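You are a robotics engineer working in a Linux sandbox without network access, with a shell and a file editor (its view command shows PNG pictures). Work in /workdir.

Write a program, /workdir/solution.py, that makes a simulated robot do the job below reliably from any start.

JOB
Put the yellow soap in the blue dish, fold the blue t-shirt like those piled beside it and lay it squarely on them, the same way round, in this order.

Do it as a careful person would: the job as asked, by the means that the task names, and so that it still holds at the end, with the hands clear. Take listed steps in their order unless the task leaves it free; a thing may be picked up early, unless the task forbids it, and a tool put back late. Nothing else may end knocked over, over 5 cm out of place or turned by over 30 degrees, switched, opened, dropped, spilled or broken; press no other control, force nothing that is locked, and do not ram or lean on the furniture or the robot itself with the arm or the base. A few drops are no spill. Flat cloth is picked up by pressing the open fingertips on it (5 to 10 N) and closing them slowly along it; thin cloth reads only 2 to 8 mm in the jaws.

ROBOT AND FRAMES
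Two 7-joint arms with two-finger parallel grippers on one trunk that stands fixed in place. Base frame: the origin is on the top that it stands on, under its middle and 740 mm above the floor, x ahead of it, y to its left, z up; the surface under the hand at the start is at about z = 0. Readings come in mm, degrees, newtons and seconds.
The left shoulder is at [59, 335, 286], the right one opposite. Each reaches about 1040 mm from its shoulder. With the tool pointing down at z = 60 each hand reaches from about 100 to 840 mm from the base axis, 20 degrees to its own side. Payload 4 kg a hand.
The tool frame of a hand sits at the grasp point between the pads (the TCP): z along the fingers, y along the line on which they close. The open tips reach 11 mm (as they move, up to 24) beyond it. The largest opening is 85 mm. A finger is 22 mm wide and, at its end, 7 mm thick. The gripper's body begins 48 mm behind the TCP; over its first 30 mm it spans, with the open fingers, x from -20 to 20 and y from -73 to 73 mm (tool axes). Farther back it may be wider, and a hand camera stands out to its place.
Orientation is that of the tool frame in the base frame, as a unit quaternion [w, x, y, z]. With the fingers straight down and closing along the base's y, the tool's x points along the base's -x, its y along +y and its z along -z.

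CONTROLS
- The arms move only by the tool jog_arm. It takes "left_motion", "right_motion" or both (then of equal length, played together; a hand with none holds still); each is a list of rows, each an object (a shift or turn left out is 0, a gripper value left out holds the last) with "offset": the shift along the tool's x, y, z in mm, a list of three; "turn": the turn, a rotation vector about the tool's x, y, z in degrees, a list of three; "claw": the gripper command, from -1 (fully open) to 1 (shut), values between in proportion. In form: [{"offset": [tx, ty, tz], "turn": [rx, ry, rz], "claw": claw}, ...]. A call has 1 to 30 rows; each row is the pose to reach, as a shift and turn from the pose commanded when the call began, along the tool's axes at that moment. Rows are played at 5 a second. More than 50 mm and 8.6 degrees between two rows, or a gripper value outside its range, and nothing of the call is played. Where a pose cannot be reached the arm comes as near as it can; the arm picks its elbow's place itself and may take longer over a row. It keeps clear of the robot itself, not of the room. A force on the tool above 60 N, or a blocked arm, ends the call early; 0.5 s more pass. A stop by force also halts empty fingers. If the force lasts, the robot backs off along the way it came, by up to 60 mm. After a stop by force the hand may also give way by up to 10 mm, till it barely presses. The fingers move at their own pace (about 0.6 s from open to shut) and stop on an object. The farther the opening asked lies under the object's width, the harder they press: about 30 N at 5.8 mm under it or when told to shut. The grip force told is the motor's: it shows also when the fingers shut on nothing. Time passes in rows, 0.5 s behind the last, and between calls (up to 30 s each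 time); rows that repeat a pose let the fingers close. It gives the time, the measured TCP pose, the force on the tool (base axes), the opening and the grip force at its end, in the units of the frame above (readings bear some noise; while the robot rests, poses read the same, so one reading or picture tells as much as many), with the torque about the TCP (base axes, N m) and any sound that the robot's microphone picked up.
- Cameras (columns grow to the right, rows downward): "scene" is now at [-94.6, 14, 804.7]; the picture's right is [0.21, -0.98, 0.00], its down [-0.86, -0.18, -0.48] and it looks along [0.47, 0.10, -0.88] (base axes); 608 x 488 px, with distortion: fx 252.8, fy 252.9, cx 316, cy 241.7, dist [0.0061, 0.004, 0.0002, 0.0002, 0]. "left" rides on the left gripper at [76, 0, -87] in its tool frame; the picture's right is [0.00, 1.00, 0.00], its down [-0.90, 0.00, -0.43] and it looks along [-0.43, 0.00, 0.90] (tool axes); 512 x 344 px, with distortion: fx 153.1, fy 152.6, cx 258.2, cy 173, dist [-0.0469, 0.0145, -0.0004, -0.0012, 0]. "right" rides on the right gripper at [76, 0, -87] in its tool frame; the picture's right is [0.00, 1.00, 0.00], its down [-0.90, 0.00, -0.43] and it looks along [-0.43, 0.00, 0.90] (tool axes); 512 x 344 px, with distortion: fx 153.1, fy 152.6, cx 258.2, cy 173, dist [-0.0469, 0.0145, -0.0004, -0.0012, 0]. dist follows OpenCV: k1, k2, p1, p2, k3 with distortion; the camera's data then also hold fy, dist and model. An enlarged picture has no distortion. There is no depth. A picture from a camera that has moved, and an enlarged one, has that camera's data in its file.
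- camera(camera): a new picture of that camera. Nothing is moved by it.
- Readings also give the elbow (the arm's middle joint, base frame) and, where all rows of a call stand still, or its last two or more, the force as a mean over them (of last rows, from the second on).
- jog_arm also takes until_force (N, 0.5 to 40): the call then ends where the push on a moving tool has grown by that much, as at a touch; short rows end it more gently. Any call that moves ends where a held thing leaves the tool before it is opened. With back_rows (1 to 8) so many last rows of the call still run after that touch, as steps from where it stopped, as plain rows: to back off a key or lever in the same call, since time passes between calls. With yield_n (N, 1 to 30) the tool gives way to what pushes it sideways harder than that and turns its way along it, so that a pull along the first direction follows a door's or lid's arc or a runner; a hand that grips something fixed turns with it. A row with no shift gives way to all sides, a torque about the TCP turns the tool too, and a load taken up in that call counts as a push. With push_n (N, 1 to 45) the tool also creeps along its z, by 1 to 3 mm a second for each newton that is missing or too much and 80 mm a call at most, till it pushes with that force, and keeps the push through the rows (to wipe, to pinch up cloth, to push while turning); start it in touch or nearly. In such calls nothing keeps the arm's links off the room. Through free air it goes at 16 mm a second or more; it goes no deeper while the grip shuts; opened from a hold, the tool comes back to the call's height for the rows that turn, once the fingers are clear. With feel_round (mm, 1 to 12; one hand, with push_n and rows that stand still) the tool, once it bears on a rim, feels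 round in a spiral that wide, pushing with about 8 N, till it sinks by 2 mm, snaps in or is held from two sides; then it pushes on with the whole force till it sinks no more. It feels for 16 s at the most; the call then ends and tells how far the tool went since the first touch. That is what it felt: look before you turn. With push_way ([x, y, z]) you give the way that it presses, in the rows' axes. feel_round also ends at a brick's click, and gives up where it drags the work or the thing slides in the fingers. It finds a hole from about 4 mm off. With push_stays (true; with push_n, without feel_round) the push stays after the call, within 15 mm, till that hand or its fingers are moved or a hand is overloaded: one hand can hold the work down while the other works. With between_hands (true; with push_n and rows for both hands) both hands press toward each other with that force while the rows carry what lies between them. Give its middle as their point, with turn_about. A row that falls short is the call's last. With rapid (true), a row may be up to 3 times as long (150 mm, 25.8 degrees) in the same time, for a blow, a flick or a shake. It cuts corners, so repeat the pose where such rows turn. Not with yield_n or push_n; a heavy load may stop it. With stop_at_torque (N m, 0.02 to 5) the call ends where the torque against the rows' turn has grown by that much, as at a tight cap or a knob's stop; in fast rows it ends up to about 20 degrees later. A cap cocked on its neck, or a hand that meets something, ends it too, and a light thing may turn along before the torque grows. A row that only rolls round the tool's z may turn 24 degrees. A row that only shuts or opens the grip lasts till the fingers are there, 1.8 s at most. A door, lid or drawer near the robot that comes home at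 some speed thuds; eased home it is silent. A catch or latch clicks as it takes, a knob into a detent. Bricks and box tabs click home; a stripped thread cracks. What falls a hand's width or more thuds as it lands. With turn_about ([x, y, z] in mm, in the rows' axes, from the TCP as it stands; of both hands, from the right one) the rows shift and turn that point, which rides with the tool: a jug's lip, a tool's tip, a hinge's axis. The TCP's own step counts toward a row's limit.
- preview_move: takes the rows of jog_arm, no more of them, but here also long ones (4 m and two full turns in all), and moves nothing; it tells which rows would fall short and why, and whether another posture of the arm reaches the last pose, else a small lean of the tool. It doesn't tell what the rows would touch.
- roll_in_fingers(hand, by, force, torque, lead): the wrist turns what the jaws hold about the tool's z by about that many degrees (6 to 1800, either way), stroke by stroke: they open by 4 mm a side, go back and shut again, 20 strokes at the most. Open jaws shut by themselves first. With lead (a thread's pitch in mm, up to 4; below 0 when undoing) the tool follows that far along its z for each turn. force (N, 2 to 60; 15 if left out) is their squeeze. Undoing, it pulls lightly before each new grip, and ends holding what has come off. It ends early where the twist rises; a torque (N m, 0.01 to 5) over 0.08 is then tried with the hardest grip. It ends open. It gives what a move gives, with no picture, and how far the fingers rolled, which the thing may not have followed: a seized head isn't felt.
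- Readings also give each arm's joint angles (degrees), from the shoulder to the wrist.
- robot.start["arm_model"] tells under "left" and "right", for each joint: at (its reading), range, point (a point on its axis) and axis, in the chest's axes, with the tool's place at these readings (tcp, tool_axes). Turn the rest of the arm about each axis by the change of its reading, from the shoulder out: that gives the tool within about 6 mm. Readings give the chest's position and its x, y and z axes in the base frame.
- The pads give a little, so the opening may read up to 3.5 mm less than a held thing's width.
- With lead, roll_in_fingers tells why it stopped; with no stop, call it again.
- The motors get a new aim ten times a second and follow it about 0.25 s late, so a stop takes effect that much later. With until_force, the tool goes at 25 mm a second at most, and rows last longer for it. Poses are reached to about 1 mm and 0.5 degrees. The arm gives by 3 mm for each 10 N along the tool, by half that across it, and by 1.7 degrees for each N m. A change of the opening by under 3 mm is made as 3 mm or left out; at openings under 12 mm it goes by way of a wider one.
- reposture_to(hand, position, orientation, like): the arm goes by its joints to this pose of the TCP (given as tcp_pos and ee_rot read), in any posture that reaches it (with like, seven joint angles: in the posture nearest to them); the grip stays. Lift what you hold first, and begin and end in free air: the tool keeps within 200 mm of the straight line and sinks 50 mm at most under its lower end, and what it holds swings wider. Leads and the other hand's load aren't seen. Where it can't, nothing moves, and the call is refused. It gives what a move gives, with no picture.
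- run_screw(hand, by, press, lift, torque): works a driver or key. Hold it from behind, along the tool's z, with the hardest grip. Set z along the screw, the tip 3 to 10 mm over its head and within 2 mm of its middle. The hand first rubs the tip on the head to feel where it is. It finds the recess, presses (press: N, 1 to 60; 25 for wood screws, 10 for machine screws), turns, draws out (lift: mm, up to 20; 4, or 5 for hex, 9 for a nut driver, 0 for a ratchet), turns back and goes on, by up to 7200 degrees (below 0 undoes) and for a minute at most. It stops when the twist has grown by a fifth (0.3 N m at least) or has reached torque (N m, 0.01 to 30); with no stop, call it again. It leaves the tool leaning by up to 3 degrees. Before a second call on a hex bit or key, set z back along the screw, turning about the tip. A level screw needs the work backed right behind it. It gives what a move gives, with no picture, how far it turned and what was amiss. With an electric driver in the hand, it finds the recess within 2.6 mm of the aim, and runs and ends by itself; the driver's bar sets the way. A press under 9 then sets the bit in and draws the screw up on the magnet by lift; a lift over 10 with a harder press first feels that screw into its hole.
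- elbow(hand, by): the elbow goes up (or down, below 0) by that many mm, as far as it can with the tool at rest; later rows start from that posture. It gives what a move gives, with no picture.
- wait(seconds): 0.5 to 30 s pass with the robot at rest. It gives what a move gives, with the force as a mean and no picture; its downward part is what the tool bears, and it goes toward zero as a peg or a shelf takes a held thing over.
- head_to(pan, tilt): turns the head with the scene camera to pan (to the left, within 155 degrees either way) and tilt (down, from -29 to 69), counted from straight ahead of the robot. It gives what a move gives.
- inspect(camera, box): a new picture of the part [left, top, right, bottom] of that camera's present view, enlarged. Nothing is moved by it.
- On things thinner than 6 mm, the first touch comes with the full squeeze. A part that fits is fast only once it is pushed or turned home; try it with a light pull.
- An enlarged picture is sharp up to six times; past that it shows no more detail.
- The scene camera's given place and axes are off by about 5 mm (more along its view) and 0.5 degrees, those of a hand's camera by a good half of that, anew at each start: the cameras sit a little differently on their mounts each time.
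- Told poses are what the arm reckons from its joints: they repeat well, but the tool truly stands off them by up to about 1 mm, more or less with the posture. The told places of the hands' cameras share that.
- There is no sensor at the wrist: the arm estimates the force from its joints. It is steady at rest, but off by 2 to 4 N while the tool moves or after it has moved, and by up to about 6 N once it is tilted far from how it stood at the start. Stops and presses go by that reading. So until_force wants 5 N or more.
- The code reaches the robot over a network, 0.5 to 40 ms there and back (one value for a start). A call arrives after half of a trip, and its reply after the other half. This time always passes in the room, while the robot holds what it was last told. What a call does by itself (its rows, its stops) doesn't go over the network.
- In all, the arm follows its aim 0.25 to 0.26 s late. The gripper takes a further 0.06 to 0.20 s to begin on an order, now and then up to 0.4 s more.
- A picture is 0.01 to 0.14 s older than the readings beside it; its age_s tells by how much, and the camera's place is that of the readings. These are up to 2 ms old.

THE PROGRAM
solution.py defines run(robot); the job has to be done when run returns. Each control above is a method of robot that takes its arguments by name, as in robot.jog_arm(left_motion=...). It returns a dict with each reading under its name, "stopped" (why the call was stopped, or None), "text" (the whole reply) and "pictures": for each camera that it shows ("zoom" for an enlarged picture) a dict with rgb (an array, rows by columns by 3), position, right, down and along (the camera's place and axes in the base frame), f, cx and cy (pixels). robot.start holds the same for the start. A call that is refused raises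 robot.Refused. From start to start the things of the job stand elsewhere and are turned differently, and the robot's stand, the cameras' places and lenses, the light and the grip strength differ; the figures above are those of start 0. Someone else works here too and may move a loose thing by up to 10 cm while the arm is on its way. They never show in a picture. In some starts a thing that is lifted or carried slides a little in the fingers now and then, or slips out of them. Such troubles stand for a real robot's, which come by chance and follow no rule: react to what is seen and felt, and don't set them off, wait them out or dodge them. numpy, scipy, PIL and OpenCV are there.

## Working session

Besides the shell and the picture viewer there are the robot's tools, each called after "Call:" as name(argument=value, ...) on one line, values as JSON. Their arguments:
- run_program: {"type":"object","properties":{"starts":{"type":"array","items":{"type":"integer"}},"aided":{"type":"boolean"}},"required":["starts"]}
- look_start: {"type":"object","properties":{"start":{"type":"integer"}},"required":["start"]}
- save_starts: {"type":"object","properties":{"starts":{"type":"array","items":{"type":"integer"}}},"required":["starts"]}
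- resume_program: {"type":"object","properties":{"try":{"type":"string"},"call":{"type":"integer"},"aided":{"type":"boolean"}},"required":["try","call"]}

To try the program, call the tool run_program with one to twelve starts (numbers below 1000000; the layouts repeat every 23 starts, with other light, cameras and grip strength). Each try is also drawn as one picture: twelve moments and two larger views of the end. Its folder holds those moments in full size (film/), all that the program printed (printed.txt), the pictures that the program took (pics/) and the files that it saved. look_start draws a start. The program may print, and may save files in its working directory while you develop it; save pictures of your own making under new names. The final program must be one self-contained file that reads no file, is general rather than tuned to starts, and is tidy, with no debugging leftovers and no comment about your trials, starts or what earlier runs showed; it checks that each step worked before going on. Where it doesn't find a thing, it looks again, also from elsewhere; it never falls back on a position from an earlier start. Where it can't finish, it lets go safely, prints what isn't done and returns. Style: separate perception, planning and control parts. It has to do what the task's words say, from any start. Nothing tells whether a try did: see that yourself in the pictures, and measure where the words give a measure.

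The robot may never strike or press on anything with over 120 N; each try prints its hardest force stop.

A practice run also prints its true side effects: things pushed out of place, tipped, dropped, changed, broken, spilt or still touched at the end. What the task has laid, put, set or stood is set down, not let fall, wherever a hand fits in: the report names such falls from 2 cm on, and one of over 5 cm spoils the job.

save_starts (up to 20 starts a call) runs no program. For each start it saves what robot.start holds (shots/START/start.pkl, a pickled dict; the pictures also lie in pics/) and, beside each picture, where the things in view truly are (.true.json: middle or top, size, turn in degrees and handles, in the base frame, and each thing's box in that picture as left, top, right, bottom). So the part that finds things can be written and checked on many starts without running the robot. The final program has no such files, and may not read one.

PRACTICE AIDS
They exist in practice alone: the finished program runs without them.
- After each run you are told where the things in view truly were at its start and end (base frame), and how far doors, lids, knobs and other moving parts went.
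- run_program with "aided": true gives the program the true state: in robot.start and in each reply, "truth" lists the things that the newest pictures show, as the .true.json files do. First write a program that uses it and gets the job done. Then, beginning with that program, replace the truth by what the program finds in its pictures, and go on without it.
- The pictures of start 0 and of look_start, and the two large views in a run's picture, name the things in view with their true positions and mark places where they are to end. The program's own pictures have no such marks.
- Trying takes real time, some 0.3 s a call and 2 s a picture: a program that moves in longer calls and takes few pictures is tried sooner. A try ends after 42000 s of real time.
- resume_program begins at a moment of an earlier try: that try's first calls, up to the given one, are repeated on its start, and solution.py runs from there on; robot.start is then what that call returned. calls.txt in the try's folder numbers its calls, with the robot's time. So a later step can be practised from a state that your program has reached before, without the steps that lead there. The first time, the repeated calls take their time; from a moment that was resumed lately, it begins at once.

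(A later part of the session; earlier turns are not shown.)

```bash
cd /workdir; cat src/b_perception.py
```

```text
# ======================================================================== perception

CELL = 2.0
ABOVE_FINGERS = 0.12
RED = 0.14
SOAP_TOP, DISH_TOP, PACKET_TOP, PILE_GUESS, PILE_EDGE = 26.0, 18.0, 20.0, 40.0, 10.0
CORNER_MARGIN, CUFF_MARGIN = 20.0, 42.0


def disc(radius):
    size = 2 * round(radius / CELL) + 1
    return cv2.getStructuringElement(cv2.MORPH_ELLIPSE, (size, size))


def grow(mask, radius):
    return cv2.dilate(mask.astype(np.uint8), disc(radius)) > 0


def drop_thin(mask, radius):
    return cv2.morphologyEx(mask.astype(np.uint8), cv2.MORPH_OPEN, disc(radius)) > 0


@dataclass
class Patch:
    """A connected part of a top view: its cells, its outline on the table, and whether all of it is in view."""
    mask: np.ndarray
    outline: np.ndarray
    whole: bool

    @property
    def area(self):
        return self.mask.sum() * CELL ** 2

    def box(self, top=0.0):
        """The smallest rectangle round it, with the long side as its axis."""
        centre, (length, width), yaw = cv2.minAreaRect(self.outline.astype(np.float32))
        if length < width:
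            length, width, yaw = width, length, yaw + 90
        return Box(flat(centre), yaw, length + CELL, width + CELL, top)


@dataclass
class Sighting:
    box: Box
    patch: Patch
    view: 'TopView'


class TopView:
    """A hand camera's picture, laid on a level plane, without the robot's own parts."""

    def __init__(self, picture, balls, height, reach=560.0):
        self.picture, self.balls, self.height = picture, balls, height
        camera = np.asarray(picture['position'], float)
        self.corner = camera[:2] - reach
        steps = np.arange(0, 2 * reach, CELL)
        self.cells = np.stack(np.meshgrid(steps, steps), axis=-1) + self.corner
        rays = np.dstack([self.cells, np.full(self.cells.shape[:2], height)]) - camera
        depth = np.maximum(rays @ picture['along'], 1.0)
        x, y = rays @ picture['right'] / depth, rays @ picture['down'] / depth
        k1, k2, p1, p2, k3 = picture['dist']
        r2 = x * x + y * y
        radial = 1 + r2 * (k1 + r2 * (k2 + r2 * k3))
        column = picture['cx'] + picture['f'] * (x * radial + 2 * p1 * x * y + p2 * (r2 + 2 * x * x))
        row = picture['cy'] + picture['fy'] * (y * radial + p1 * (r2 + 2 * y * y) + 2 * p2 * x * y)
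        seen = ((r2 < 4) & (y < ABOVE_FINGERS) & (row >= 0) & (column >= 0)
                & (column <= picture['rgb'].shape[1] - 1)).astype(np.uint8)
        for ball, radius in balls:
            if ball[2] < camera[2] - 2 * radius:
                scale = (camera[2] - height) / (camera[2] - ball[2])
                centre = (camera[:2] + (ball - camera)[:2] * scale - self.corner) / CELL
                cv2.circle(seen, tuple(round(c) for c in centre), round(radius * scale / CELL), 0, -1)
        self.seen = cv2.copyMakeBorder(seen[1:-1, 1:-1], 1, 1, 1, 1, cv2.BORDER_CONSTANT, value=0) > 0
        smooth = cv2.GaussianBlur(picture['rgb'].astype(np.float32), (0, 0), 0.7) + 4
        self.red, self.green, self.blue = cv2.split(cv2.remap(
            smooth, column.astype(np.float32), row.astype(np.float32), cv2.INTER_LINEAR, borderMode=cv2.BORDER_REPLICATE))
        self.greenness, self.blueness = np.log(self.green / self.red), np.log(self.blue / self.red)
        self.redness = self.blueness - 2 * self.greenness

    def at(self, height):
        return TopView(self.picture, self.balls, height)

    def patches(self, mask, least_area):
        """The connected parts of the mask with their holes filled, the largest first."""
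        contours, _ = cv2.findContours((mask & self.seen).astype(np.uint8), cv2.RETR_EXTERNAL, cv2.CHAIN_APPROX_NONE)
        unseen, found = grow(~self.seen, 4), []
        for contour in sorted(contours, key=cv2.contourArea, reverse=True):
            if cv2.contourArea(contour) * CELL ** 2 >= least_area:
                filled = cv2.drawContours(np.zeros(mask.shape, np.uint8), [contour], -1, 1, -1) > 0
                found.append(Patch(filled, contour[:, 0] * CELL + self.corner, not (filled & unseen).any()))
        return found

    def sharpen(self, patch, feature, margin=8.0):
        """Move the outline to where the feature is halfway between the patch and its surroundings."""
        near = grow(patch.mask, margin)
        around = grow(near, 10) & ~near & self.seen
        if not around.any():
            return patch
        level = (np.median(feature[patch.mask]) + np.median(feature[around])) / 2
        core = ~grow(~patch.mask, margin)
        return (self.patches(drop_thin(core | near & (feature > level), 2), patch.area / 3) or [patch])[0]


def fit_box(patch, yaw, top=0.0):
    """The rectangle along whose sides most of the outline runs, starting from about this yaw."""
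    points = patch.outline
    for _ in range(4):
        frame = Frame(flat(points.mean(axis=0)), yaw)
        local = frame.local(points)
        low, high = np.percentile(local, [4, 96], axis=0)
        middle, half = (low + high) / 2, (high - low) / 2
        sides, slopes, weights = np.zeros((2, 2)), [], []
        for axis, end in itertools.product((0, 1), (0, 1)):
            run, level = local[:, 1 - axis] - middle[1 - axis], local[:, axis]
            on_side = (np.abs(run) < 0.8 * half[1 - axis]) & ((level > middle[axis]) == end)
            run, level = run[on_side], level[on_side]
            slope, sides[axis, end] = fit_line(run, level)
            slopes.append(slope if axis else -slope)
            weights.append(half[1 - axis] ** 2 / (2 + np.std(level - slope * run) ** 2))
        yaw += math.degrees(np.average(slopes, weights=weights))
    return Box(frame.point(*sides.mean(axis=1)), frame.yaw, *(sides[:, 1] - sides[:, 0] + CELL), top)


def fit_packet(patch, yaw):
    """The rectangle of a folded shirt, its axis the one of its four that is nearest to this yaw."""
    return fit_box(patch, yaw + wrap(patch.box().yaw - yaw, 90), PACKET_TOP)


def fit_line(x, y):
    """Slope and intercept of a line that outliers hardly move."""
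    weights = np.ones(len(x))
    for _ in range(8):
        slope, intercept = np.polyfit(x, y, 1, w=weights)
        weights = 1 / np.sqrt(np.maximum(np.abs(y - slope * x - intercept), 1.0))
    return slope, intercept


def find_pile(view):
    """The pile's top shirt; its axis runs from the collar to the folded edge, next to which the print lies."""
    for patch in view.patches(drop_thin(view.redness > RED, 4), 12000):
        level = np.percentile(view.redness[patch.mask], 60)
        hull = cv2.convexHull(np.argwhere(patch.mask)[:, ::-1].astype(np.int32))
        filled = cv2.fillConvexPoly(np.zeros(patch.mask.shape, np.uint8), hull, 1) > 0
        patch = view.patches(filled, 0)[0]
        box = patch.box()
        if not (130 < box.width and box.length < 330 and patch.area > 0.7 * box.length * box.width):
            continue
        print_cells = view.cells[drop_thin(filled & (view.redness < 0.2 * level), 14)]
        if len(print_cells) * CELL ** 2 > 1200:
            to_print = azimuth(print_cells.mean(axis=0) - box.origin[:2])
            return Sighting(fit_box(patch, to_print + wrap(box.yaw - to_print, 90), view.height), patch, view)
    return None


def find_dish(view):
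    """The small, deep blue thing. What lies in it makes it paler."""
    for least in (0.1, 0.4):
        blue = (view.blueness > least) & (view.greenness > least / 2) & (view.blue > 30)
        for patch in view.patches(drop_thin(blue, 2), 1500):
            box = patch.box()
            deep_blue = (view.blueness[patch.mask] > 0.5).sum() * CELL ** 2 > 200
            if 55 < box.width and box.length < 190 and (deep_blue or patch.whole):
                patch = view.sharpen(patch, view.blue - view.red)
                return Sighting(patch.box(view.height), patch, view)
    return None


def find_soap(view):
    """The pale yellow bar, brighter than what is round it; a shine in the dish counts only if there is nothing else."""
    pale = (view.greenness > -0.19) & (view.blueness < 0.02) & (view.green > np.median(view.green[view.seen]))
    bars = []
    for patch in view.patches(drop_thin(pale, 10), 1500):
        patch = view.sharpen(patch, view.green + view.red - np.maximum(4 * (view.blue - view.red), 0), 4)
        box, around = patch.box(view.height), grow(patch.mask, 24) & ~grow(patch.mask, 8) & view.seen
        if (25 < box.width < 72 and 45 < box.length < 115 and patch.area > 0.64 * box.length * box.width
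                and around.any() and np.median(view.red[around]) < 0.87 * np.median(view.red[patch.mask])):
            bars.append(Sighting(box, patch, view))
    return min(bars, key=lambda bar: (not bar.patch.whole, np.median(view.blueness[bar.patch.mask])), default=None)


def soap_lies_in(dish):
    """Whether the bar shows inside the sighted dish, clear of its rim."""
    soap = find_soap(dish.view.at(SOAP_TOP))
    return soap is not None and dish.box.outside(soap.patch.outline).max() < -2


def dish_is_at(view, dish):
    """Whether as much of the dish as is in view lies where it is expected."""
    free = view.seen & ~grow((view.greenness > -0.19) & (view.blueness < 0.2), 4)
    expected, blue = free & (dish.outside(view.cells) < 0), free & (view.blueness > 0.2) & (view.greenness > 0.1)
    blue &= dish.outside(view.cells) < 25
    return expected.sum() * CELL ** 2 > 2500 and (expected & blue).sum() > 0.78 * (expected | blue).sum()


def cloth_patch(view):
    """The light blue cloth."""
    bluish = (view.greenness > -0.04) & (view.blueness > -0.04) & (view.greenness < 0.32) & view.seen
    if not bluish.any():
        return None
    bright = view.green > 0.4 * np.percentile(view.green[bluish], 80)
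    patches = [patch for patch in view.patches(drop_thin(bluish & bright, 4), 15000)
               if np.median(view.blueness[patch.mask]) > 0.0]
    return view.sharpen(patches[0], np.where(bright, view.blue - view.red, -255), 6) if patches else None


def find_cloth(view):
    patch = cloth_patch(view)
    if patch is None:
        return None
    low, high = patch.outline.min(axis=0), patch.outline.max(axis=0)
    return Sighting(Box(flat((low + high) / 2), 0.0, *(high - low)), patch, view)


@dataclass
class Edge:
    """A point on the cloth's edge, and the way out across it."""
    point: np.ndarray
    outward: np.ndarray


def mirror_axis(outline):
    """The yaw from the collar to the hem of a shirt that lies open."""
    points = outline[::6] - outline[::6].mean(axis=0)

    def mismatch(yaw):
        local = Frame(np.zeros(3), yaw).local(points)
        local[:, 1] -= (local[:, 1].min() + local[:, 1].max()) / 2
        return np.linalg.norm(local[:, None] - local * [1, -1], axis=-1).min(axis=1).mean()

    yaw = min(np.arange(0.0, 180, 3), key=mismatch)
    local = Frame(np.zeros(3), yaw).local(points)
    sleeves = local[[local[:, 1].argmin(), local[:, 1].argmax()], 0].mean()
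    return wrap(yaw + (180 if sleeves > (local[:, 0].min() + local[:, 0].max()) / 2 else 0))


def side_edge(outline, frame, side):
    """The straight edge on this side (1 is left) of the body's lower half: a point on it near the hem, and its yaw."""
    u, v = frame.local(outline).T
    hem = np.percentile(u, 95)
    lower = (u < hem - 30) & (u > hem - 0.5 * (hem - u.min()))
    on_edge = lower & (side * (v - v[lower].mean()) > 0)
    slope, level = fit_line(u[on_edge] - hem, v[on_edge])
    return Frame(frame.point(hem, level + side * CELL / 2), frame.yaw + math.degrees(math.atan(slope)))


def end_of(outline, frame, v, end=1):
    """The u at which the cloth ends ahead (or behind, with end = -1) on the line v."""
    local = frame.local(outline)
    nearest = np.abs(local[:, 1] - v)
    levels = end * local[nearest < nearest.min() + 10, 0]
    return end * (np.median(levels[levels > levels.max() - 20]) + CELL / 2)


def find_hem_corner(outline, yaw, side):
    """The side edge next to the hem."""
    edge = side_edge(outline, Frame(np.zeros(3), yaw), side)
    return Edge(edge.point(end_of(outline, edge, -side * 25) - CORNER_MARGIN, 0), side * edge.across)


def find_cuff(outline, yaw, side):
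    """The cuff next to its upper corner, if a sleeve stands out on this side."""
    edge = side_edge(outline, Frame(np.zeros(3), yaw), side)
    local = edge.local(outline)
    tip = local[np.argmax(side * local[:, 1])]
    distance = np.linalg.norm(local - tip, axis=1)
    cuff, top = (local[(distance > 20) & (distance < 85) & (way * (local[:, 0] - tip[0]) > 5)] for way in (1, -1))
    if side * tip[1] < 40 or min(len(cuff), len(top)) < 10:
        return None
    (slope, level), (top_slope, top_level) = fit_line(*cuff.T), fit_line(*top.T)
    corner = np.clip((top_level - level) / (slope - top_slope), tip[0] - 20, tip[0] + 20)
    along = unit(edge.along + slope * edge.across)
    return Edge(edge.point(corner, level + slope * corner + side * CELL / 2) + CUFF_MARGIN * along,
                side * np.cross(UP, along))


def shows_print(packet, sighting):
    """Whether the shirt's print lies on top, in the half ahead of the packet's middle."""
    view = sighting.view
    cells = view.cells[drop_thin(sighting.patch.mask & (view.blueness < np.median(view.blueness[sighting.patch.mask]) - 0.2), 14)]
    return len(cells) * CELL ** 2 > 1200 and packet.local(cells.mean(axis=0))[0] > 0
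```

```bash
cd /workdir; cat src/c_arms.py
```

```text
# ======================================================================== planning: the arms

UPPER_ARM, FOREARM, HAND_LENGTH = 420.8, 314.3, 309.6
CAMERA_OFFSET = np.array([76.0, 0.0, -87.0])
GRIPPER_BALLS = np.array([[0, 25, -65], [0, -25, -65], [76, 0, -95], [55, 0, -155], [0, 0, 0]])
BALL_RADII = np.array([50.0] * 5 + [46] * 8 + [42] * 7 + [44] * 5 + [40, 40, 32, 36, 22])
COLUMN, LINKS, WRIST_ON, CAMERA_BALLS = slice(0, 5), slice(5, 25), slice(20, None), slice(27, 29)
MAST, MAST_RADIUS = np.array([-30.0, 0.0]), 40.0
SWIVELS = (-30, -10, 10, 30, 50, 70)
TRAVEL_HEIGHT = 120.0


def axis_turn(axis, angle):
    x, y, z = axis
    cross = np.array([[0, -z, y], [z, 0, -x], [-y, x, 0]])
    return np.eye(3) + math.sin(angle) * cross + (1 - math.cos(angle)) * cross @ cross


def euler_zyz(matrix, sign):
    return (math.atan2(sign * matrix[1, 2], sign * matrix[0, 2]), sign * math.acos(np.clip(matrix[2, 2], -1, 1)),
            math.atan2(sign * matrix[2, 1], -sign * matrix[2, 0]))


class Arm:
    """One arm's kinematics, and its shape as a string of balls."""

    def __init__(self, start, hand):
        model = start['arm_model'][hand]
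        axes, chest = np.array(start['chest axes'], float).T, np.array(start['chest position'], float)
        self.at, self.range = np.array(model['at']), np.array(model['range'])
        self.points = np.array(model['point']) @ axes.T + chest
        self.axes = np.array([unit(axes @ axis) for axis in model['axis']])
        self.tcp, self.tool = axes @ model['tcp'] + chest, axes @ np.array(model['tool_axes']).T
        self.shoulder = flat(self.points[0]) + UP * self.points[1][2]

    def forward(self, joints):
        """The TCP, the tool's axes, and a point and the axis of each joint."""
        rotation, shift, points, axes = np.eye(3), np.zeros(3), [], []
        for point, axis, angle in zip(self.points, self.axes, np.radians(joints - self.at)):
            points.append(rotation @ point + shift)
            axes.append(rotation @ axis)
            step = axis_turn(axis, angle)
            shift, rotation = shift + rotation @ (point - step @ point), rotation @ step
        return rotation @ self.tcp + shift, rotation @ self.tool, np.array(points), np.array(axes)

    def solve(self, joints, pose):
        """The joint angles for the pose that are nearest to the given ones, and whether they reach it."""
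        joints, goal = np.array(joints, float), pose.rotation.as_matrix()
        for _ in range(12):
            tcp, tool, points, axes = self.forward(joints)
            error = np.r_[(pose.position - tcp) / 300, Rotation.from_matrix(goal @ tool.T).as_rotvec()]
            if np.abs(error).max() < 1e-3:
                return joints, True
            jacobian = np.vstack([np.cross(axes, tcp - points).T / 300, axes.T])
            step = jacobian.T @ np.linalg.solve(jacobian @ jacobian.T + 1e-4 * np.eye(6), error)
            joints += np.degrees(step * min(1, 0.3 / np.abs(step).max()))
        return joints, False

    def posture(self, pose, swivel):
        """Joint angles for the pose, the elbow swung outward from straight up by `swivel`."""
        sense, tool = -self.axes[0][2], pose.rotation.as_matrix()
        to_wrist = pose.position - tool[:, 2] * HAND_LENGTH - self.shoulder
        line, span = unit(to_wrist), np.clip(np.linalg.norm(to_wrist), 200, UPPER_ARM + FOREARM - 1)
        bend = turn(line, -sense * swivel).apply(unit(UP - line * line[2]))
        ahead = (UPPER_ARM ** 2 - FOREARM ** 2 + span ** 2) / (2 * span)
        upper = (line * ahead + bend * math.sqrt(UPPER_ARM ** 2 - ahead ** 2)) / UPPER_ARM
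        fore = (line * span - upper * UPPER_ARM) / FOREARM
        hinge = unit(np.cross(upper, fore))
        q1, q2, q3 = euler_zyz(np.c_[np.cross(hinge, upper), hinge, upper], 1 if upper[:2] @ line[:2] > -0.25 else -1)
        wrist = np.c_[np.cross(hinge, fore), hinge, fore].T @ tool @ np.diag([-1.0, -1, 1])
        q5, q6, q7 = euler_zyz(wrist, 1 if abs(euler_zyz(wrist, 1)[0]) <= 1.7 else -1)
        q4 = math.acos(np.clip(upper @ fore, -1, 1))
        return self.solve(np.degrees([-sense * q1, q2, sense * q3, q4, sense * q5, q6, sense * q7]), pose)[0]

    def balls(self, joints):
        tcp, tool, points, _ = self.forward(joints)
        shoulder, elbow, wrist = points[1], points[3], points[5]
        return np.vstack([np.linspace(flat(shoulder), shoulder, 5), np.linspace(shoulder, elbow, 9)[1:],
                          np.linspace(elbow, wrist, 9)[1:-1], np.linspace(wrist, tcp - 110 * tool[:, 2], 5),
                          tcp + GRIPPER_BALLS @ tool.T])

    def sweep(self, joints, path):
        """Follow the path from these joint angles as the arm's controller would."""
        track, room = [], math.inf
        for pose in path:
            joints, reached = self.solve(joints, pose)
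            track.append(joints)
            to_limit = np.minimum(joints - self.range[:, 0], self.range[:, 1] - joints) * [2, 3, 2, 8, 2, 3, 2]
            room = min(room, to_limit.min() if reached else -100)
            if room < -40:
                return Sweep(path, track, None, room)
        balls = np.array([self.balls(joints) for joints in track])
        to_mast = np.linalg.norm(balls[..., :2] - MAST, axis=-1) - BALL_RADII - MAST_RADIUS
        to_table = balls[..., 2] - BALL_RADII
        room = min(room, to_mast.min(), to_table[:, LINKS].min(), to_table[:, CAMERA_BALLS].min(),
                   gap(balls, balls, COLUMN, WRIST_ON))
        return Sweep(path, track, balls, room)

    def polar(self, pose):
        """A pose as radius, azimuth and height about the shoulder, the tool's spin, and its lean (a vector)."""
        offset = pose.position - flat(self.shoulder)
        local = turn(UP, -azimuth(offset)) * pose.rotation
        fingers = local.apply(UP)
        lean = np.cross(-UP, fingers)
        lean *= math.degrees(math.acos(np.clip(-fingers[2], -1, 1))) / max(np.linalg.norm(lean), 1e-9)
        spin = azimuth((turn(lean, -1) * local).apply([1, 0, 0]))
        return np.r_[np.linalg.norm(offset[:2]), azimuth(offset), offset[2], spin, lean]

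    def swing(self, start, goal):
        """A way through the air, round the shoulder, that keeps the last joint within its range."""
        first, last = self.polar(start), self.polar(goal)
        count = 2 + int(np.abs((last - first) / [38, 4.5, 38, 7, 7, 7, 7]).max())
        return [Pose(flat(self.shoulder) + radius * heading(angle) + max(height, TRAVEL_HEIGHT) * UP,
                     turn(UP, angle) * turn(lean, 1) * turn(UP, spin) * turn([1, 0, 0], 180), goal.opening)
                for radius, angle, height, spin, *lean in np.linspace(first, last, count)] + [goal]


@dataclass
class Sweep:
    """A path, the joint angles and balls along it, and the least room left on the way."""
    path: list
    joints: list
    balls: np.ndarray
    room: float


def gap(first, second, first_part=slice(None), second_part=slice(None)):
    """The least room between two strings of balls, moment by moment."""
    distance = np.linalg.norm(first[..., first_part, None, :] - second[..., None, second_part, :], axis=-1)
    return (distance - BALL_RADII[first_part, None] - BALL_RADII[second_part]).min()


def choose_postures(arms, joints, paths, may_flip=True):
    """For paths that are played together, the finger order and elbow of each arm that leave the most room."""
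    options = []
    for hand, path in paths.items():
        arm = arms[hand]
        ways = [path, [pose.flipped() for pose in path]] if may_flip else [path]
        sweeps = [(arm.sweep(arm.posture(way[0], swivel), way), swivel)
                  for way in ways if abs(arm.polar(way[0])[3]) < 150 for swivel in SWIVELS]
        options.append([(sweep, 0.1 * abs(swivel - 10) + 0.03 * np.abs(sweep.joints[0] - joints[hand]).max())
                        for sweep, swivel in sweeps if sweep.balls is not None])
    best, best_score, best_room = None, -math.inf, -math.inf
    for choice in itertools.product(*options):
        sweeps = [sweep for sweep, _ in choice]
        room = min([sweep.room for sweep in sweeps]
                   + [gap(a.balls, b.balls) for a, b in itertools.combinations(sweeps, 2)])
        score = min(room, 60) - sum(cost for _, cost in choice)
        if score > best_score:
            best, best_score, best_room = dict(zip(paths, sweeps)), score, room
    return best, best_room


def choose_order(arms, joints, poses, sweeps):
    """The order in which the arms best go to the starts of their sweeps, and the room that it leaves."""
    swings = {hand: arms[hand].sweep(joints[hand], arms[hand].swing(poses[hand], sweeps[hand].path[0]))
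              for hand in HANDS}
    if any(swing.balls is None for swing in swings.values()):
        return HANDS, -math.inf
    rooms = {(first, second): min(gap(swings[first].balls, swings[second].balls[0]),
                                  gap(sweeps[first].balls[0], swings[second].balls[0]),
                                  gap(sweeps[first].balls[0], swings[second].balls))
             for first, second in itertools.permutations(HANDS)}
    return max(rooms.items(), key=lambda item: item[1])


def camera_pose(arm, spot, height, facing=None):
    """The pose that has the hand's camera at this height, with the spot in the middle of its free view."""
    ahead = heading(azimuth(spot - arm.shoulder) if facing is None else facing)
    position = flat(spot) + (0.08 * height - CAMERA_OFFSET[0]) * ahead + (height + CAMERA_OFFSET[2]) * UP
    return Pose(position, turn(UP, azimuth(ahead)) * turn([1, 0, 0], 180), FULL_OPENING)


def rest_pose(arm):
    return camera_pose(arm, flat(arm.shoulder) + [380, 0.35 * arm.shoulder[1], 0], 320)
```

```bash
cd /workdir; cat src/d_plans.py
```

```text
# ======================================================================== planning: the moves

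@dataclass(frozen=True)
class Pinch:
    """How an edge of cloth is taken and put down."""
    opening: float      # of the fingers as they come down astride the edge
    inset: float        # of the inner finger from the edge
    thickness: float    # of the cloth under the inner finger
    tilt: float         # of the fingers, so that the outer one reaches the table and catches every layer
    landing: float      # height of the fingertips over the support when they let go
    pitch: float        # of the fingers, back toward the cloth, when they let go
    release: tuple      # way ahead, rise and opening: the trailing finger lays the edge flat and leaves


WIPE = ((0, 0, 0), (0, 0, 16), (12, 0, 40), (45, 0, 40), (35, 20, 40), (35, 85, 40))
SIDE_PINCH = Pinch(opening=40, inset=28, thickness=3, tilt=4.5, landing=12, pitch=0, release=WIPE)
HEM_PINCH = Pinch(opening=52, inset=38, thickness=7, tilt=7, landing=24, pitch=0, release=WIPE)
PACKET_PINCH = Pinch(opening=54, inset=38, thickness=10, tilt=0, landing=18, pitch=30, release=WIPE)
HOVER = 100.0
CREASE_ALLOWANCE, HEM_TAPER = 3.0, 4.0
HEM_SHORT, HEM_MARGIN, HEM_DRAG = 0.0, 30.0, 60.0
PACKET_MARGIN, PACKET_STUB, PACKET_LEAN, PACKET_DRAG = 36.0, 22.0, 28.0, 4.0
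LAY_RISE, LAY_BULGE = 15.0, 1.3


@dataclass
class ClothPath:
    """One hand's poses for each stage of a move of cloth."""
    reach: list
    pinch: list
    carry: list
    release: list

    def outline(self):
        return self.reach + self.carry + self.release

    def flipped(self):
        return ClothPath(*([pose.flipped() for pose in stage] for stage in vars(self).values()))


def edge_grip(edge, outward, pinch, fingers=-UP):
    """Come down astride the edge, and close slowly toward the inner finger."""
    lower_corner, tilt = 11 * np.linalg.norm(fingers[:2]), turn(np.cross(UP, outward), pinch.tilt)
    middle = flat(edge) + outward * (pinch.opening / 2 - pinch.inset) + (pinch.thickness + 2 + lower_corner) * UP
    touch = fingertip_pose(middle, tilt.apply(outward), pinch.opening, tilt.apply(fingers))
    openings = [pinch.opening, *np.linspace(pinch.opening, 13, round((pinch.opening - 9) / 4)), 0, 0, 0]
    shifts = np.linspace(0, pinch.opening / 2 - 2, len(openings) + 1)[1:]
    return ([touch.shifted(HOVER * UP), touch.shifted(20 * UP), touch],
            [touch.shifted(-outward * shift, opening) for shift, opening in zip(shifts, openings)])


def plan_flap(edge, outward, crease, toward_flap, pinch, drag):
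    """Take the edge, pull the cloth by `drag`, and lay the edge down at its mirror image across the crease."""
    reach, closing = edge_grip(edge, outward, pinch)
    held = flat(edge) - outward * pinch.inset + drag
    radius = (held - drag - crease) @ toward_flap
    swing = 2 * wrap(azimuth(toward_flap) - azimuth(outward))
    carry = [fingertip_pose(held + shift + (pinch.thickness + 7) * UP, outward, 0) for shift in (-drag, 0)]
    for share in np.linspace(0, 1, 7)[1:]:
        cos, sin = math.cos(share * math.pi), math.sin(share * math.pi)
        slack = radius / (abs(cos) ** 1.3 + abs(sin) ** 1.3) ** (1 / 1.3)
        tip = held + toward_flap * (slack * cos - radius) + (pinch.landing + 0.9 * slack * sin) * UP
        back = turn(UP, swing * share).apply(outward)
        pitch = turn(np.cross(back, UP), pinch.pitch * share)
        carry.append(fingertip_pose(tip, pitch.apply(back), 0, pitch.apply(-UP)))
    release = [carry[-1].shifted(rise * UP - ahead * toward_flap, opening) for ahead, rise, opening in pinch.release]
    return ClothPath(reach, closing, carry, release)


def plan_side_fold(hem_corner, cuff, crease, side, drag):
    """The hand on that side takes the hem's corner, and the other one reaches across for the sleeve.

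    What lies folded already is left alone. The hem goes in a little farther, so that it will lie hidden.
    """
    outward = side * crease.across
    near = 'left' if outward[1] > 0 else 'right'
    grips = {near: (hem_corner, crease.origin - HEM_TAPER * outward), OTHER[near]: (cuff, crease.origin)}
    return {hand: plan_flap(edge.point, edge.outward, line, outward, SIDE_PINCH, drag)
            for hand, (edge, line) in grips.items() if edge and (edge.point - line) @ outward > SIDE_PINCH.inset + 10}


def plan_hem_fold(strip, outline):
    """Both hands take the hem and lay it on the collar."""
    collar = strip.local(outline)[:, 0].min()
    paths = {}
    for hand in HANDS:
        v = SIDE[hand] * (strip.width / 2 - HEM_MARGIN)
        hem = end_of(outline, strip, v)
        paths[hand] = plan_flap(strip.point(hem, v), strip.along, strip.point((hem + collar + HEM_SHORT) / 2, v),
                                strip.along, HEM_PINCH, HEM_DRAG * strip.along)
    return paths


def plan_turn(packet, goal, angle):
    """Open fingers come down on the packet's middle, and slide it to the goal as they turn."""
    touch = fingertip_pose(packet.point(0, 0, packet.top), packet.across, FULL_OPENING)
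    slide = [Pose(touch.position + flat(goal - packet.origin) * share, turn(UP, angle * share) * touch.rotation)
             for share in np.linspace(0, 1, 7)[1:]]
    return ClothPath([touch.shifted(HOVER * UP), touch.shifted(20 * UP), touch], [], slide, [slide[-1].shifted(HOVER * UP)])


def finger_way(frame, lean, pitch):
    """Fingers leaned from straight down toward the frame's left, and pitched toward its back."""
    lean, pitch = np.radians(lean), np.radians(pitch)
    return (np.multiply.outer(np.sin(lean), frame.across) - np.multiply.outer(np.cos(lean) * np.sin(pitch), frame.along)
            - np.multiply.outer(np.cos(lean) * np.cos(pitch), UP))


def reaching_pose(arms, hand, tip, frame, lean, pitch):
    """The hold on an edge across the frame that is nearest to this lean and pitch and within the arm's reach."""
    leans, pitches = (grid.ravel() for grid in np.meshgrid(np.arange(-74, 76, 2.0), np.arange(-50, 82, 2.0)))
    ways = finger_way(frame, leans, pitches)
    wrists = tip - (HAND_LENGTH + 24) * ways
    shoulder, other_column = arms[hand].shoulder, arms[OTHER[hand]].shoulder[:2]
    span = np.linalg.norm(wrists - shoulder, axis=1)
    links = np.concatenate([np.linspace(tip - 90 * ways, wrists, 6), np.linspace(wrists, shoulder, 12)])
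    to_column = np.linalg.norm(links[..., :2] - other_column, axis=-1).min(axis=0)
    lack = np.maximum([span - (UPPER_ARM + FOREARM - 25), 290 - span, 135 - to_column, tip[2] + 90 - wrists[:, 2]], 0)
    best = np.argmin(200 * lack.sum(axis=0) + (leans - lean) ** 2 + 0.4 * (pitches - pitch) ** 2)
    return fingertip_pose(tip, -turn(frame.across, pitches[best]).apply(frame.along), 0, ways[best])


def plan_lay(arms, hand, packet, outline, pile):
    """Lift the packet by the folded edge at its back, and lay it on the pile from the collar on.

    That turns it over. The hand that is farther from the pile leans, to reach past the other arm.
    """
    pinch, pile_side = PACKET_PINCH, np.sign(pile.origin[1])
    lean = 0.0 if SIDE[hand] == pile_side else pile_side * PACKET_LEAN
    v = SIDE[hand] * (packet.width / 2 - PACKET_MARGIN)
    edge = end_of(outline, packet, v, -1)
    hang = packet.length / 2 - edge - PACKET_STUB
    high, low = pile.top + hang + 35, pile.top + pinch.landing + 11 * math.sin(math.radians(abs(lean)))
    first, last = -packet.length / 2 - PACKET_DRAG, -edge - PACKET_STUB
    past_column = Frame(flat(arms['left'].shoulder) * [1, pile_side, 0] + [250, 0, 0],
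                        packet.yaw + wrap(pile.yaw - packet.yaw) / 2)

    def held(frame, u, z, pitch=0.0):
        return reaching_pose(arms, hand, frame.point(u, v, z), frame, lean, pitch)

    reach, closing = edge_grip(packet.point(edge, v), -packet.along, pinch, finger_way(packet, lean, 0))
    carry = [held(packet, edge + pinch.inset + hang * ahead, z)
             for ahead, z in ((0, 30), (0.15, 30 + 0.45 * hang), (0.3, 30 + 0.85 * hang), (0.3, high))]
    carry += [held(past_column, 0, high), held(pile, 30, high), *[held(pile, first, high)] * 7]
    carry += [held(pile, first + (last - first) * share,
                   pile.top + (low - pile.top) * share + (hang + LAY_RISE) * (1 - share ** LAY_BULGE), pinch.pitch * share)
              for share in np.linspace(0, 1, 7)]
    release = [replace(held(pile, last + ahead, low + rise, pinch.pitch), opening=opening)
               for ahead, rise, opening in pinch.release]
    return ClothPath(reach, closing, carry, release)


SOAP_GRIP_HEIGHT, SOAP_LIFT = 6.0, 46.0


def soap_hold(box, height, width):
    """The hold on a bar of this width that lies as the box does, with the fingertips at this height."""
    return replace(fingertip_pose(box.point(0, 0, height), -box.across, width), opening=0)


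def soap_lift(soap, dish, pile):
    """How far to lift the bar: little, but enough for the things on the way."""
    passes_pile = pile.outside(np.linspace(soap.origin, dish.origin, 20)).min() < soap.length / 2 + 15
    return max(SOAP_LIFT, passes_pile * (pile.top + 12))
```

```bash
cd /workdir; cat src/e_control.py
```

```text
# ======================================================================== control

MAX_ROWS = 30
SAFE_ROOM = 20.0
PINCH_PRESS, TURN_PRESS = 7.0, 10.0
OUT_OF_REACH = 'a pose was out of reach'


class Rig:
    """The robot's controls, in terms of poses in the base frame."""

    def __init__(self, robot):
        self.robot, self.readings = robot, robot.start
        self.arms = {hand: Arm(robot.start, hand) for hand in HANDS}

    def pose(self, hand):
        w, x, y, z = self.readings[hand + '_ee_rot']
        return Pose(np.array(self.readings[hand + '_tcp_pos'], float), Rotation.from_quat([x, y, z, w]))

    def poses(self):
        return {hand: self.pose(hand) for hand in HANDS}

    def joints(self):
        return {hand: np.array(self.readings[hand + '_joint angles'], float) for hand in HANDS}

    def opening(self, hand):
        return self.readings[hand + '_grip_width']

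    def view(self, hand, height):
        """What this hand's camera sees now, as a top view of the plane at this height."""
        balls = [ball for other, joints in self.joints().items()
                 for ball in list(zip(self.arms[other].balls(joints), BALL_RADII))[:20 if other == hand else None]]
        return TopView(self.robot.camera(camera=hand)['pictures'][hand], balls, height)

    def row(self, hand, goal):
        start = self.pose(hand)
        back = start.rotation.inv()
        row = {'offset': back.apply(goal.position - start.position).tolist(),
               'turn': (back * goal.rotation).as_rotvec(degrees=True).tolist()}
        if goal.opening is not None:
            row['claw'] = float(np.clip(1 - 2 * goal.opening / FULL_OPENING, -1, 1))
        return row

    def move(self, paths, step=45.0, **options):
        """Take the hands along their paths together. Gives why they were stopped, or None."""
        rows = in_steps(self.poses(), paths, step)
        while count := len(next(iter(rows.values()))):
            count = math.ceil(count / math.ceil(count / MAX_ROWS))
            motions = {hand + '_motion': [self.row(hand, pose) for pose in rows[hand][:count]] for hand in rows}
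            self.readings = self.robot.jog_arm(**motions, **options)
            if self.readings['stopped']:
                return self.readings['stopped']
            miss = max(np.linalg.norm(self.pose(hand).position - rows[hand][count - 1].position) for hand in rows)
            if miss > 20 and 'push_n' not in options:
                return OUT_OF_REACH
            rows = in_steps(self.poses(), {hand: rows[hand][count:] for hand in rows}, 49.0, 8.5)
        return None

    def must_move(self, paths, step=45.0):
        if stopped := self.move(paths, step):
            raise Failure(stopped)

    def lift_clear(self):
        """Raise the hands that are low, straight up."""
        for _ in range(3):
            low = {hand: [pose.shifted((TRAVEL_HEIGHT - pose.position[2]) * UP)]
                   for hand, pose in self.poses().items() if pose.position[2] < TRAVEL_HEIGHT - 15}
            if low:
                self.move(low)

    def travel(self, hand, goal, joints):
        """Take one hand through the air to the goal, and its arm into this posture."""
        now = self.pose(hand)
        if np.linalg.norm(now.position - goal.position) > 3 or (now.rotation.inv() * goal.rotation).magnitude() > 0.03:
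            self.move({hand: self.arms[hand].swing(now, goal) + [goal]}, 49.0)
        if np.abs(self.joints()[hand] - joints).max() > 14:
            x, y, z, w = goal.rotation.as_quat().tolist()
            try:
                self.readings = self.robot.reposture_to(hand=hand, position=goal.position.tolist(),
                                                        orientation=[w, x, y, z], like=joints.tolist())
            except self.robot.Refused:
                pass
        return np.linalg.norm(self.pose(hand).position - goal.position) < 8

    def approach(self, paths, may_flip=True):
        """Bring the hands to the starts of their paths, a hand without one to rest. Tells which are flipped."""
        count = len(next(iter(paths.values()), [None]))
        paths = {hand: paths.get(hand) or [rest_pose(self.arms[hand])] * count for hand in HANDS}
        self.lift_clear()
        sweeps, room = choose_postures(self.arms, self.joints(), paths, may_flip)
        if room < -10:
            raise Failure('the arms cannot reach there')
        for attempt in range(3):
            order, way = choose_order(self.arms, self.joints(), self.poses(), sweeps)
            if attempt or way < min(SAFE_ROOM, room - 5):
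                self.withdraw()
                order, way = choose_order(self.arms, self.joints(), self.poses(), sweeps)
            if all(self.travel(hand, sweeps[hand].path[0], sweeps[hand].joints[0]) for hand in order):
                return {hand: sweeps[hand].path is not paths[hand] for hand in HANDS}
        raise Failure('the arms found no way there')

    def withdraw(self):
        """Take both hands to their places of rest."""
        self.lift_clear()
        paths = {hand: [rest_pose(self.arms[hand])] for hand in HANDS}
        sweeps, _ = choose_postures(self.arms, self.joints(), paths, may_flip=False)
        for hand in choose_order(self.arms, self.joints(), self.poses(), sweeps)[0]:
            self.travel(hand, paths[hand][0], sweeps[hand].joints[0])

    def look(self, hand, spot, distance, height, facing=None):
        """A top view of the plane at this height, from this far above the spot."""
        self.approach({hand: [camera_pose(self.arms[hand], spot, height + distance, facing)]}, may_flip=False)
        return self.view(hand, height)

    def feel_down(self, hand, depth, step=4.0):
        """Lower the hand by this much at most. Tells whether it met something."""
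        return self.move({hand: [self.pose(hand).shifted(-depth * UP)]}, step, until_force=6) is not None

    def reach_cloth(self, paths):
        """Bring the fingertips down on the cloth. Gives the paths in the finger order that the arms took."""
        flipped = self.approach({hand: path.outline() for hand, path in paths.items()})
        paths = {hand: path.flipped() if flipped[hand] else path for hand, path in paths.items()}
        self.must_move(stage(paths, 'reach'), 30.0)
        return paths

    def holds_cloth(self, hand):
        return 1.0 < self.opening(hand) < 25.0

    def let_go(self, hands=HANDS, opening=60.0):
        """Open the fingers where they are, and go up."""
        self.move({hand: [self.pose(hand).shifted(0, max(opening, self.opening(hand)))] * 2 for hand in hands})
        self.lift_clear()

    def set_down(self):
        """Lower whatever a hand still holds until it rests, and let go of it."""
        holding = [hand for hand in HANDS if self.opening(hand) > 1.0 and self.readings[hand + '_finger_force'] > 1.5]
        if holding:
            depth = min(self.pose(hand).position[2] for hand in holding) - 30
            self.move({hand: [self.pose(hand).shifted(-max(depth, 0) * UP)] for hand in holding}, 5.0, until_force=6)
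            self.let_go(holding)

    def move_cloth(self, paths):
        """Pinch, carry and release. Where a hand gets no good hold, the cloth stays where it is."""
        paths = self.reach_cloth(paths)
        self.move(stage(paths, 'pinch'), push_n=PINCH_PRESS)
        if all(self.holds_cloth(hand) for hand in paths):
            self.carry(stage(paths, 'carry'))
            if any(self.holds_cloth(hand) for hand in paths):
                self.move(stage(paths, 'release'), 25.0)
                return
        self.let_go(paths)

    def carry(self, paths):
        """Follow the paths for as long as a hand holds the cloth, leaving out poses that cannot be reached."""
        while stopped := self.move(paths, 35.0):
            holding = [hand for hand in paths if self.holds_cloth(hand)]
            if not holding:
                return
            if len(holding) == len(paths) and stopped != OUT_OF_REACH:
                raise Failure(stopped)
            done = 1 + np.argmin([np.linalg.norm(pose.position - self.pose(holding[0]).position)
                                  for pose in paths[holding[0]]])
            if done == len(paths[holding[0]]):
                return
            paths = {hand: path[done:] for hand, path in paths.items()}

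    def slide_cloth(self, paths):
        """Press the open fingertips on the cloth, and take it along over the table."""
        paths = self.reach_cloth(paths)
        self.move({hand: [path.reach[-1]] * 5 + path.carry for hand, path in paths.items()}, push_n=TURN_PRESS)
        self.lift_clear()


def stage(paths, name):
    return {hand: getattr(path, name) for hand, path in paths.items()}
```

```bash
cd /workdir; cat src/f_job.py
```

```text
# ======================================================================== the job

LOOKOUTS = ((340, 470), (320, 0), (340, -470), (180, 640), (430, 230), (430, -230), (180, -640))
LOOKOUT_HEIGHT = 500.0
TRIES = 4
EDGE_TOLERANCE, STICKING_OUT = 25.0, 15.0


def hand_for(spot):
    return 'left' if spot[1] > 180 else 'right'


class Job:
    def __init__(self, robot):
        self.rig = Rig(robot)
        self.survey = []
        self.pile = self.cloth = self.shirt_yaw = self.hem_line = None

    # ------------------------------------------------------------ looking

    def leads(self, find, height, hint):
        """Places worth a close look: the hint, then what pictures from high up show, the earlier ones first."""
        if hint is not None:
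            yield hint
        fresh = (self.look_out(np.array([*spot, 0.0])) for spot in LOOKOUTS)
        for view in itertools.chain(list(self.survey), fresh):
            if sighting := find(view.at(height)):
                yield sighting.box.origin

    def look_out(self, spot):
        self.survey.insert(0, self.rig.look(hand_for(spot), spot, LOOKOUT_HEIGHT, 0.0))
        return self.survey[0]

    def locate(self, name, find, height, distance, hint=None, facing=None):
        """See the whole thing from right above it."""
        for spot in self.leads(find, height, hint):
            for attempt in range(3):
                try:
                    view = self.rig.look(hand_for(spot), spot, distance * (1 + 0.07 * attempt), height, facing)
                except Failure:
                    break
                if (sighting := find(view)) is None:
                    break
                if sighting.patch.whole and np.linalg.norm(sighting.box.origin - flat(spot)) < 0.25 * distance:
                    return sighting
                spot = sighting.box.origin
        raise Failure(f'the {name} was not found')

    def locate_pile(self):
        height = self.pile.top if self.pile else PILE_GUESS
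        sighting = self.locate('pile', find_pile, height - PILE_EDGE, 350, self.pile and self.pile.origin)
        self.pile = replace(sighting.box, top=height)
        return sighting

    def locate_cloth(self, height, distance, hint=None, facing=0.0):
        self.cloth = self.locate('blue t-shirt', find_cloth, height, distance, hint, facing)
        return self.cloth.patch

    def measure_pile(self):
        """Find the pile, and feel how high it is."""
        sighting = self.locate_pile()
        hand, spot = hand_for(self.pile.origin), self.pile.point(0.2 * self.pile.length, 0)
        above = fingertip_pose(spot + (PILE_GUESS + 45) * UP, np.cross(spot - self.rig.arms[hand].shoulder, UP), 0)
        self.rig.approach({hand: [above.shifted(60 * UP), above]})
        self.rig.must_move({hand: [replace(self.rig.pose(hand), position=above.position)]})
        if not self.rig.feel_down(hand, PILE_GUESS + 40):
            raise Failure('the top of the pile was not felt')
        top = self.rig.pose(hand).position[2] - above.position[2] + PILE_GUESS + 45
        self.pile = replace((find_pile(sighting.view.at(top - PILE_EDGE)) or sighting).box, top=top)

    # ------------------------------------------------------------ the soap

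    def put_soap_in_dish(self):
        self.measure_pile()
        dish_spot = soap_spot = None
        for _ in range(TRIES + 2):
            dish = self.locate('dish', find_dish, DISH_TOP, 210, dish_spot)
            if soap_lies_in(dish):
                return
            if nearby := find_soap(dish.view.at(SOAP_TOP)):
                soap_spot = nearby.box.origin
            soap = self.locate('soap', find_soap, SOAP_TOP, 200, soap_spot).box
            dish_spot, soap_spot = dish.box.origin, soap.origin
            hand = hand_for(soap.origin)
            outward = azimuth(dish_spot - self.rig.arms[hand].shoulder)
            dish = dish.box.facing(outward + np.clip(wrap(azimuth(dish_spot - soap_spot) - outward), -45, 45))
            if soap := self.pick_soap(hand, soap.facing(outward + wrap(dish.yaw - outward) / 2), dish):
                self.place_soap(hand, soap, dish)
        raise Failure('the soap did not come to lie in the dish')

    def pick_soap(self, hand, soap, dish):
        """Gives where the bar lay, if it is now in the fingers."""
        rig = self.rig
        rig.approach({hand: [camera_pose(rig.arms[hand], soap.origin, 210, soap.yaw)]}, may_flip=False)
        rig.must_move({hand: [camera_pose(rig.arms[hand], soap.origin, 175, soap.yaw)] * 2})
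        again = find_soap(rig.view(hand, SOAP_TOP))
        if again is None or not again.patch.whole or abs(wrap(again.box.yaw - soap.yaw, 180)) > 30:
            return None
        soap = again.box.facing(soap.yaw)
        opening = min(soap.width + (12 if dish.outside(soap.origin) < 10 else 24), FULL_OPENING)
        rig.must_move({hand: [replace(soap_hold(soap, height, soap.width), opening=opening) for height in (70, 48)]})
        rig.feel_down(hand, 48 - SOAP_GRIP_HEIGHT)
        rig.move({hand: [rig.pose(hand).shifted(0, 0)] * 2})
        if not 0.5 * soap.width < rig.opening(hand) < soap.width + 8:
            rig.let_go([hand], opening)
            return None
        return soap

    def place_soap(self, hand, soap, dish):
        """Carry the bar low, see that the dish is still there, and feel the bar down into it, or else back."""
        rig, width = self.rig, self.rig.opening(hand)
        gripped = rig.pose(hand).position[2] - soap_hold(soap, 0, width).position[2]
        high = gripped + soap_lift(soap, dish, self.pile)
        short_of_dish = soap_hold(dish, high, width).shifted(-(CAMERA_OFFSET[0] + 5) * dish.along)
        if not rig.move({hand: [soap_hold(soap, high, width), short_of_dish, short_of_dish]}, 30.0):
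            goal = dish if dish_is_at(rig.view(hand, DISH_TOP), dish) else soap
            rig.move({hand: [soap_hold(goal, high, width), soap_hold(goal, gripped + 32, width)]}, 25.0)
        if rig.opening(hand) > width - 10:
            rig.feel_down(hand, rig.pose(hand).position[2] - soap_hold(dish, 2, width).position[2], 3.0)
        rig.let_go([hand], width + 9)

    # ------------------------------------------------------------ the shirt

    def fold_shirt(self):
        self.fold_sides()
        self.fold_hem()

    def fold_sides(self):
        """Fold both sides in, to the pile's width. The first fold also draws the shirt in between the arms."""
        outline = self.locate_cloth(3, 540).outline
        yaw = mirror_axis(outline)
        left, right = (side_edge(outline, Frame(np.zeros(3), yaw), side) for side in (1, -1))
        body = Frame((left.origin + right.origin) / 2, left.yaw + wrap(right.yaw - left.yaw) / 2)
        self.shirt_yaw, self.hem_line = body.yaw, body.origin[0]
        neck = body.point(body.local(outline)[:, 0].min(), 0)
        first = -1 if neck[1] > 0 else 1
        flap = body.local(left.origin)[1] - self.pile.width / 2 - CREASE_ALLOWANCE
        self.fold_side(first, flap, first * 10 - neck[1])
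        self.fold_side(-first, flap, 0.0)

    def fold_side(self, side, flap, drag):
        """Fold in a flap this wide, having drawn the shirt to the left by `drag`."""
        def edge_on(which):
            edge = side_edge(self.cloth.patch.outline, Frame(np.zeros(3), self.shirt_yaw), which)
            return Frame(edge.point(-self.pile.length, 0), edge.yaw)

        remaining = edge_on(-side).local(edge_on(side).origin)[1] - side * flap
        goal = edge_on(-side).origin[1] + drag
        for _ in range(TRIES):
            outline, far = self.cloth.patch.outline, edge_on(-side)
            shift = np.array([0, goal - far.origin[1] if drag else 0, 0])
            paths = plan_side_fold(find_hem_corner(outline, self.shirt_yaw, side), find_cuff(outline, self.shirt_yaw, side),
                                   Frame(far.point(0, remaining), far.yaw), side, shift)
            if not paths:
                return
            self.rig.move_cloth(paths)
            self.locate_cloth(6, 540, far.point(0, remaining / 2) + shift)
        raise Failure('a side of the shirt did not stay folded')

    def fold_hem(self):
        for _ in range(TRIES):
            strip = fit_box(self.cloth.patch, self.shirt_yaw)
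            self.rig.move_cloth(plan_hem_fold(strip, self.cloth.patch.outline))
            outline = self.locate_cloth(12, 380, strip.point(HEM_DRAG - strip.length / 4, 0)).outline
            self.shirt_yaw = strip.yaw
            if np.ptp(strip.local(outline)[:, 0]) < 1.4 * self.pile.length:
                return
        raise Failure('the hem did not stay folded')

    def pile_shirt(self):
        self.turn_packet()
        self.lay_packet()
        self.check_packet()

    def turn_packet(self):
        """Turn the folded shirt on the table, so that its folded edge faces the robot."""
        hand = OTHER[hand_for(self.pile.origin)]
        packet = fit_packet(self.cloth.patch, self.shirt_yaw)
        goal = np.array([self.hem_line - packet.length / 2 - 10, 100 * np.sign(self.pile.origin[1]), 0])
        angle = -SIDE[hand] * 180 - packet.yaw
        for _ in range(TRIES):
            self.rig.slide_cloth({hand: plan_turn(packet, goal, angle)})
            packet = fit_packet(self.locate_cloth(12, 380, goal), -0.1 * angle)
            angle, self.shirt_yaw = -packet.yaw, packet.yaw
            if abs(angle) < 15 and np.linalg.norm(packet.origin - goal) < 40:
                return
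        raise Failure('the folded shirt could not be turned')

    def lay_packet(self):
        for _ in range(TRIES):
            self.locate_pile()
            packet, outline = fit_packet(self.cloth.patch, self.shirt_yaw), self.cloth.patch.outline
            self.rig.move_cloth({hand: plan_lay(self.rig.arms, hand, packet, outline, self.pile) for hand in HANDS})
            self.locate_cloth(self.pile.top + 12, 330, self.pile.origin, facing=None)
            if self.pile.outside(self.cloth.box.origin) < 0:
                return
            if np.linalg.norm(fit_packet(self.locate_cloth(12, 380, packet.origin), packet.yaw).origin - packet.origin) > 50:
                raise Failure('the folded shirt slipped out on the way')
        raise Failure('the folded shirt could not be gripped')

    def check_packet(self):
        packet = fit_packet(self.cloth.patch, self.pile.yaw)
        if not shows_print(packet, self.cloth):
            raise Failure('it does not lie the same way round as the others')
        if np.abs(self.pile.outside(packet.corners())).max() > EDGE_TOLERANCE:
            raise Failure('its edges are off those of the pile')
        if packet.outside(self.cloth.patch.outline).max() > STICKING_OUT:
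            raise Failure('a part of it sticks out')


def run(robot):
    job = Job(robot)
    steps = [('putting the soap in the dish', job.put_soap_in_dish), ('folding the t-shirt', job.fold_shirt),
             ('laying the t-shirt squarely on the pile', job.pile_shirt)]
    try:
        while steps:
            steps[0][1]()
            steps.pop(0)
    except (Failure, robot.Refused) as why:
        print(f"Not done: {', '.join(name for name, _ in steps)} ({why}).")
    finally:
        job.rig.set_down()
        job.rig.withdraw()
```

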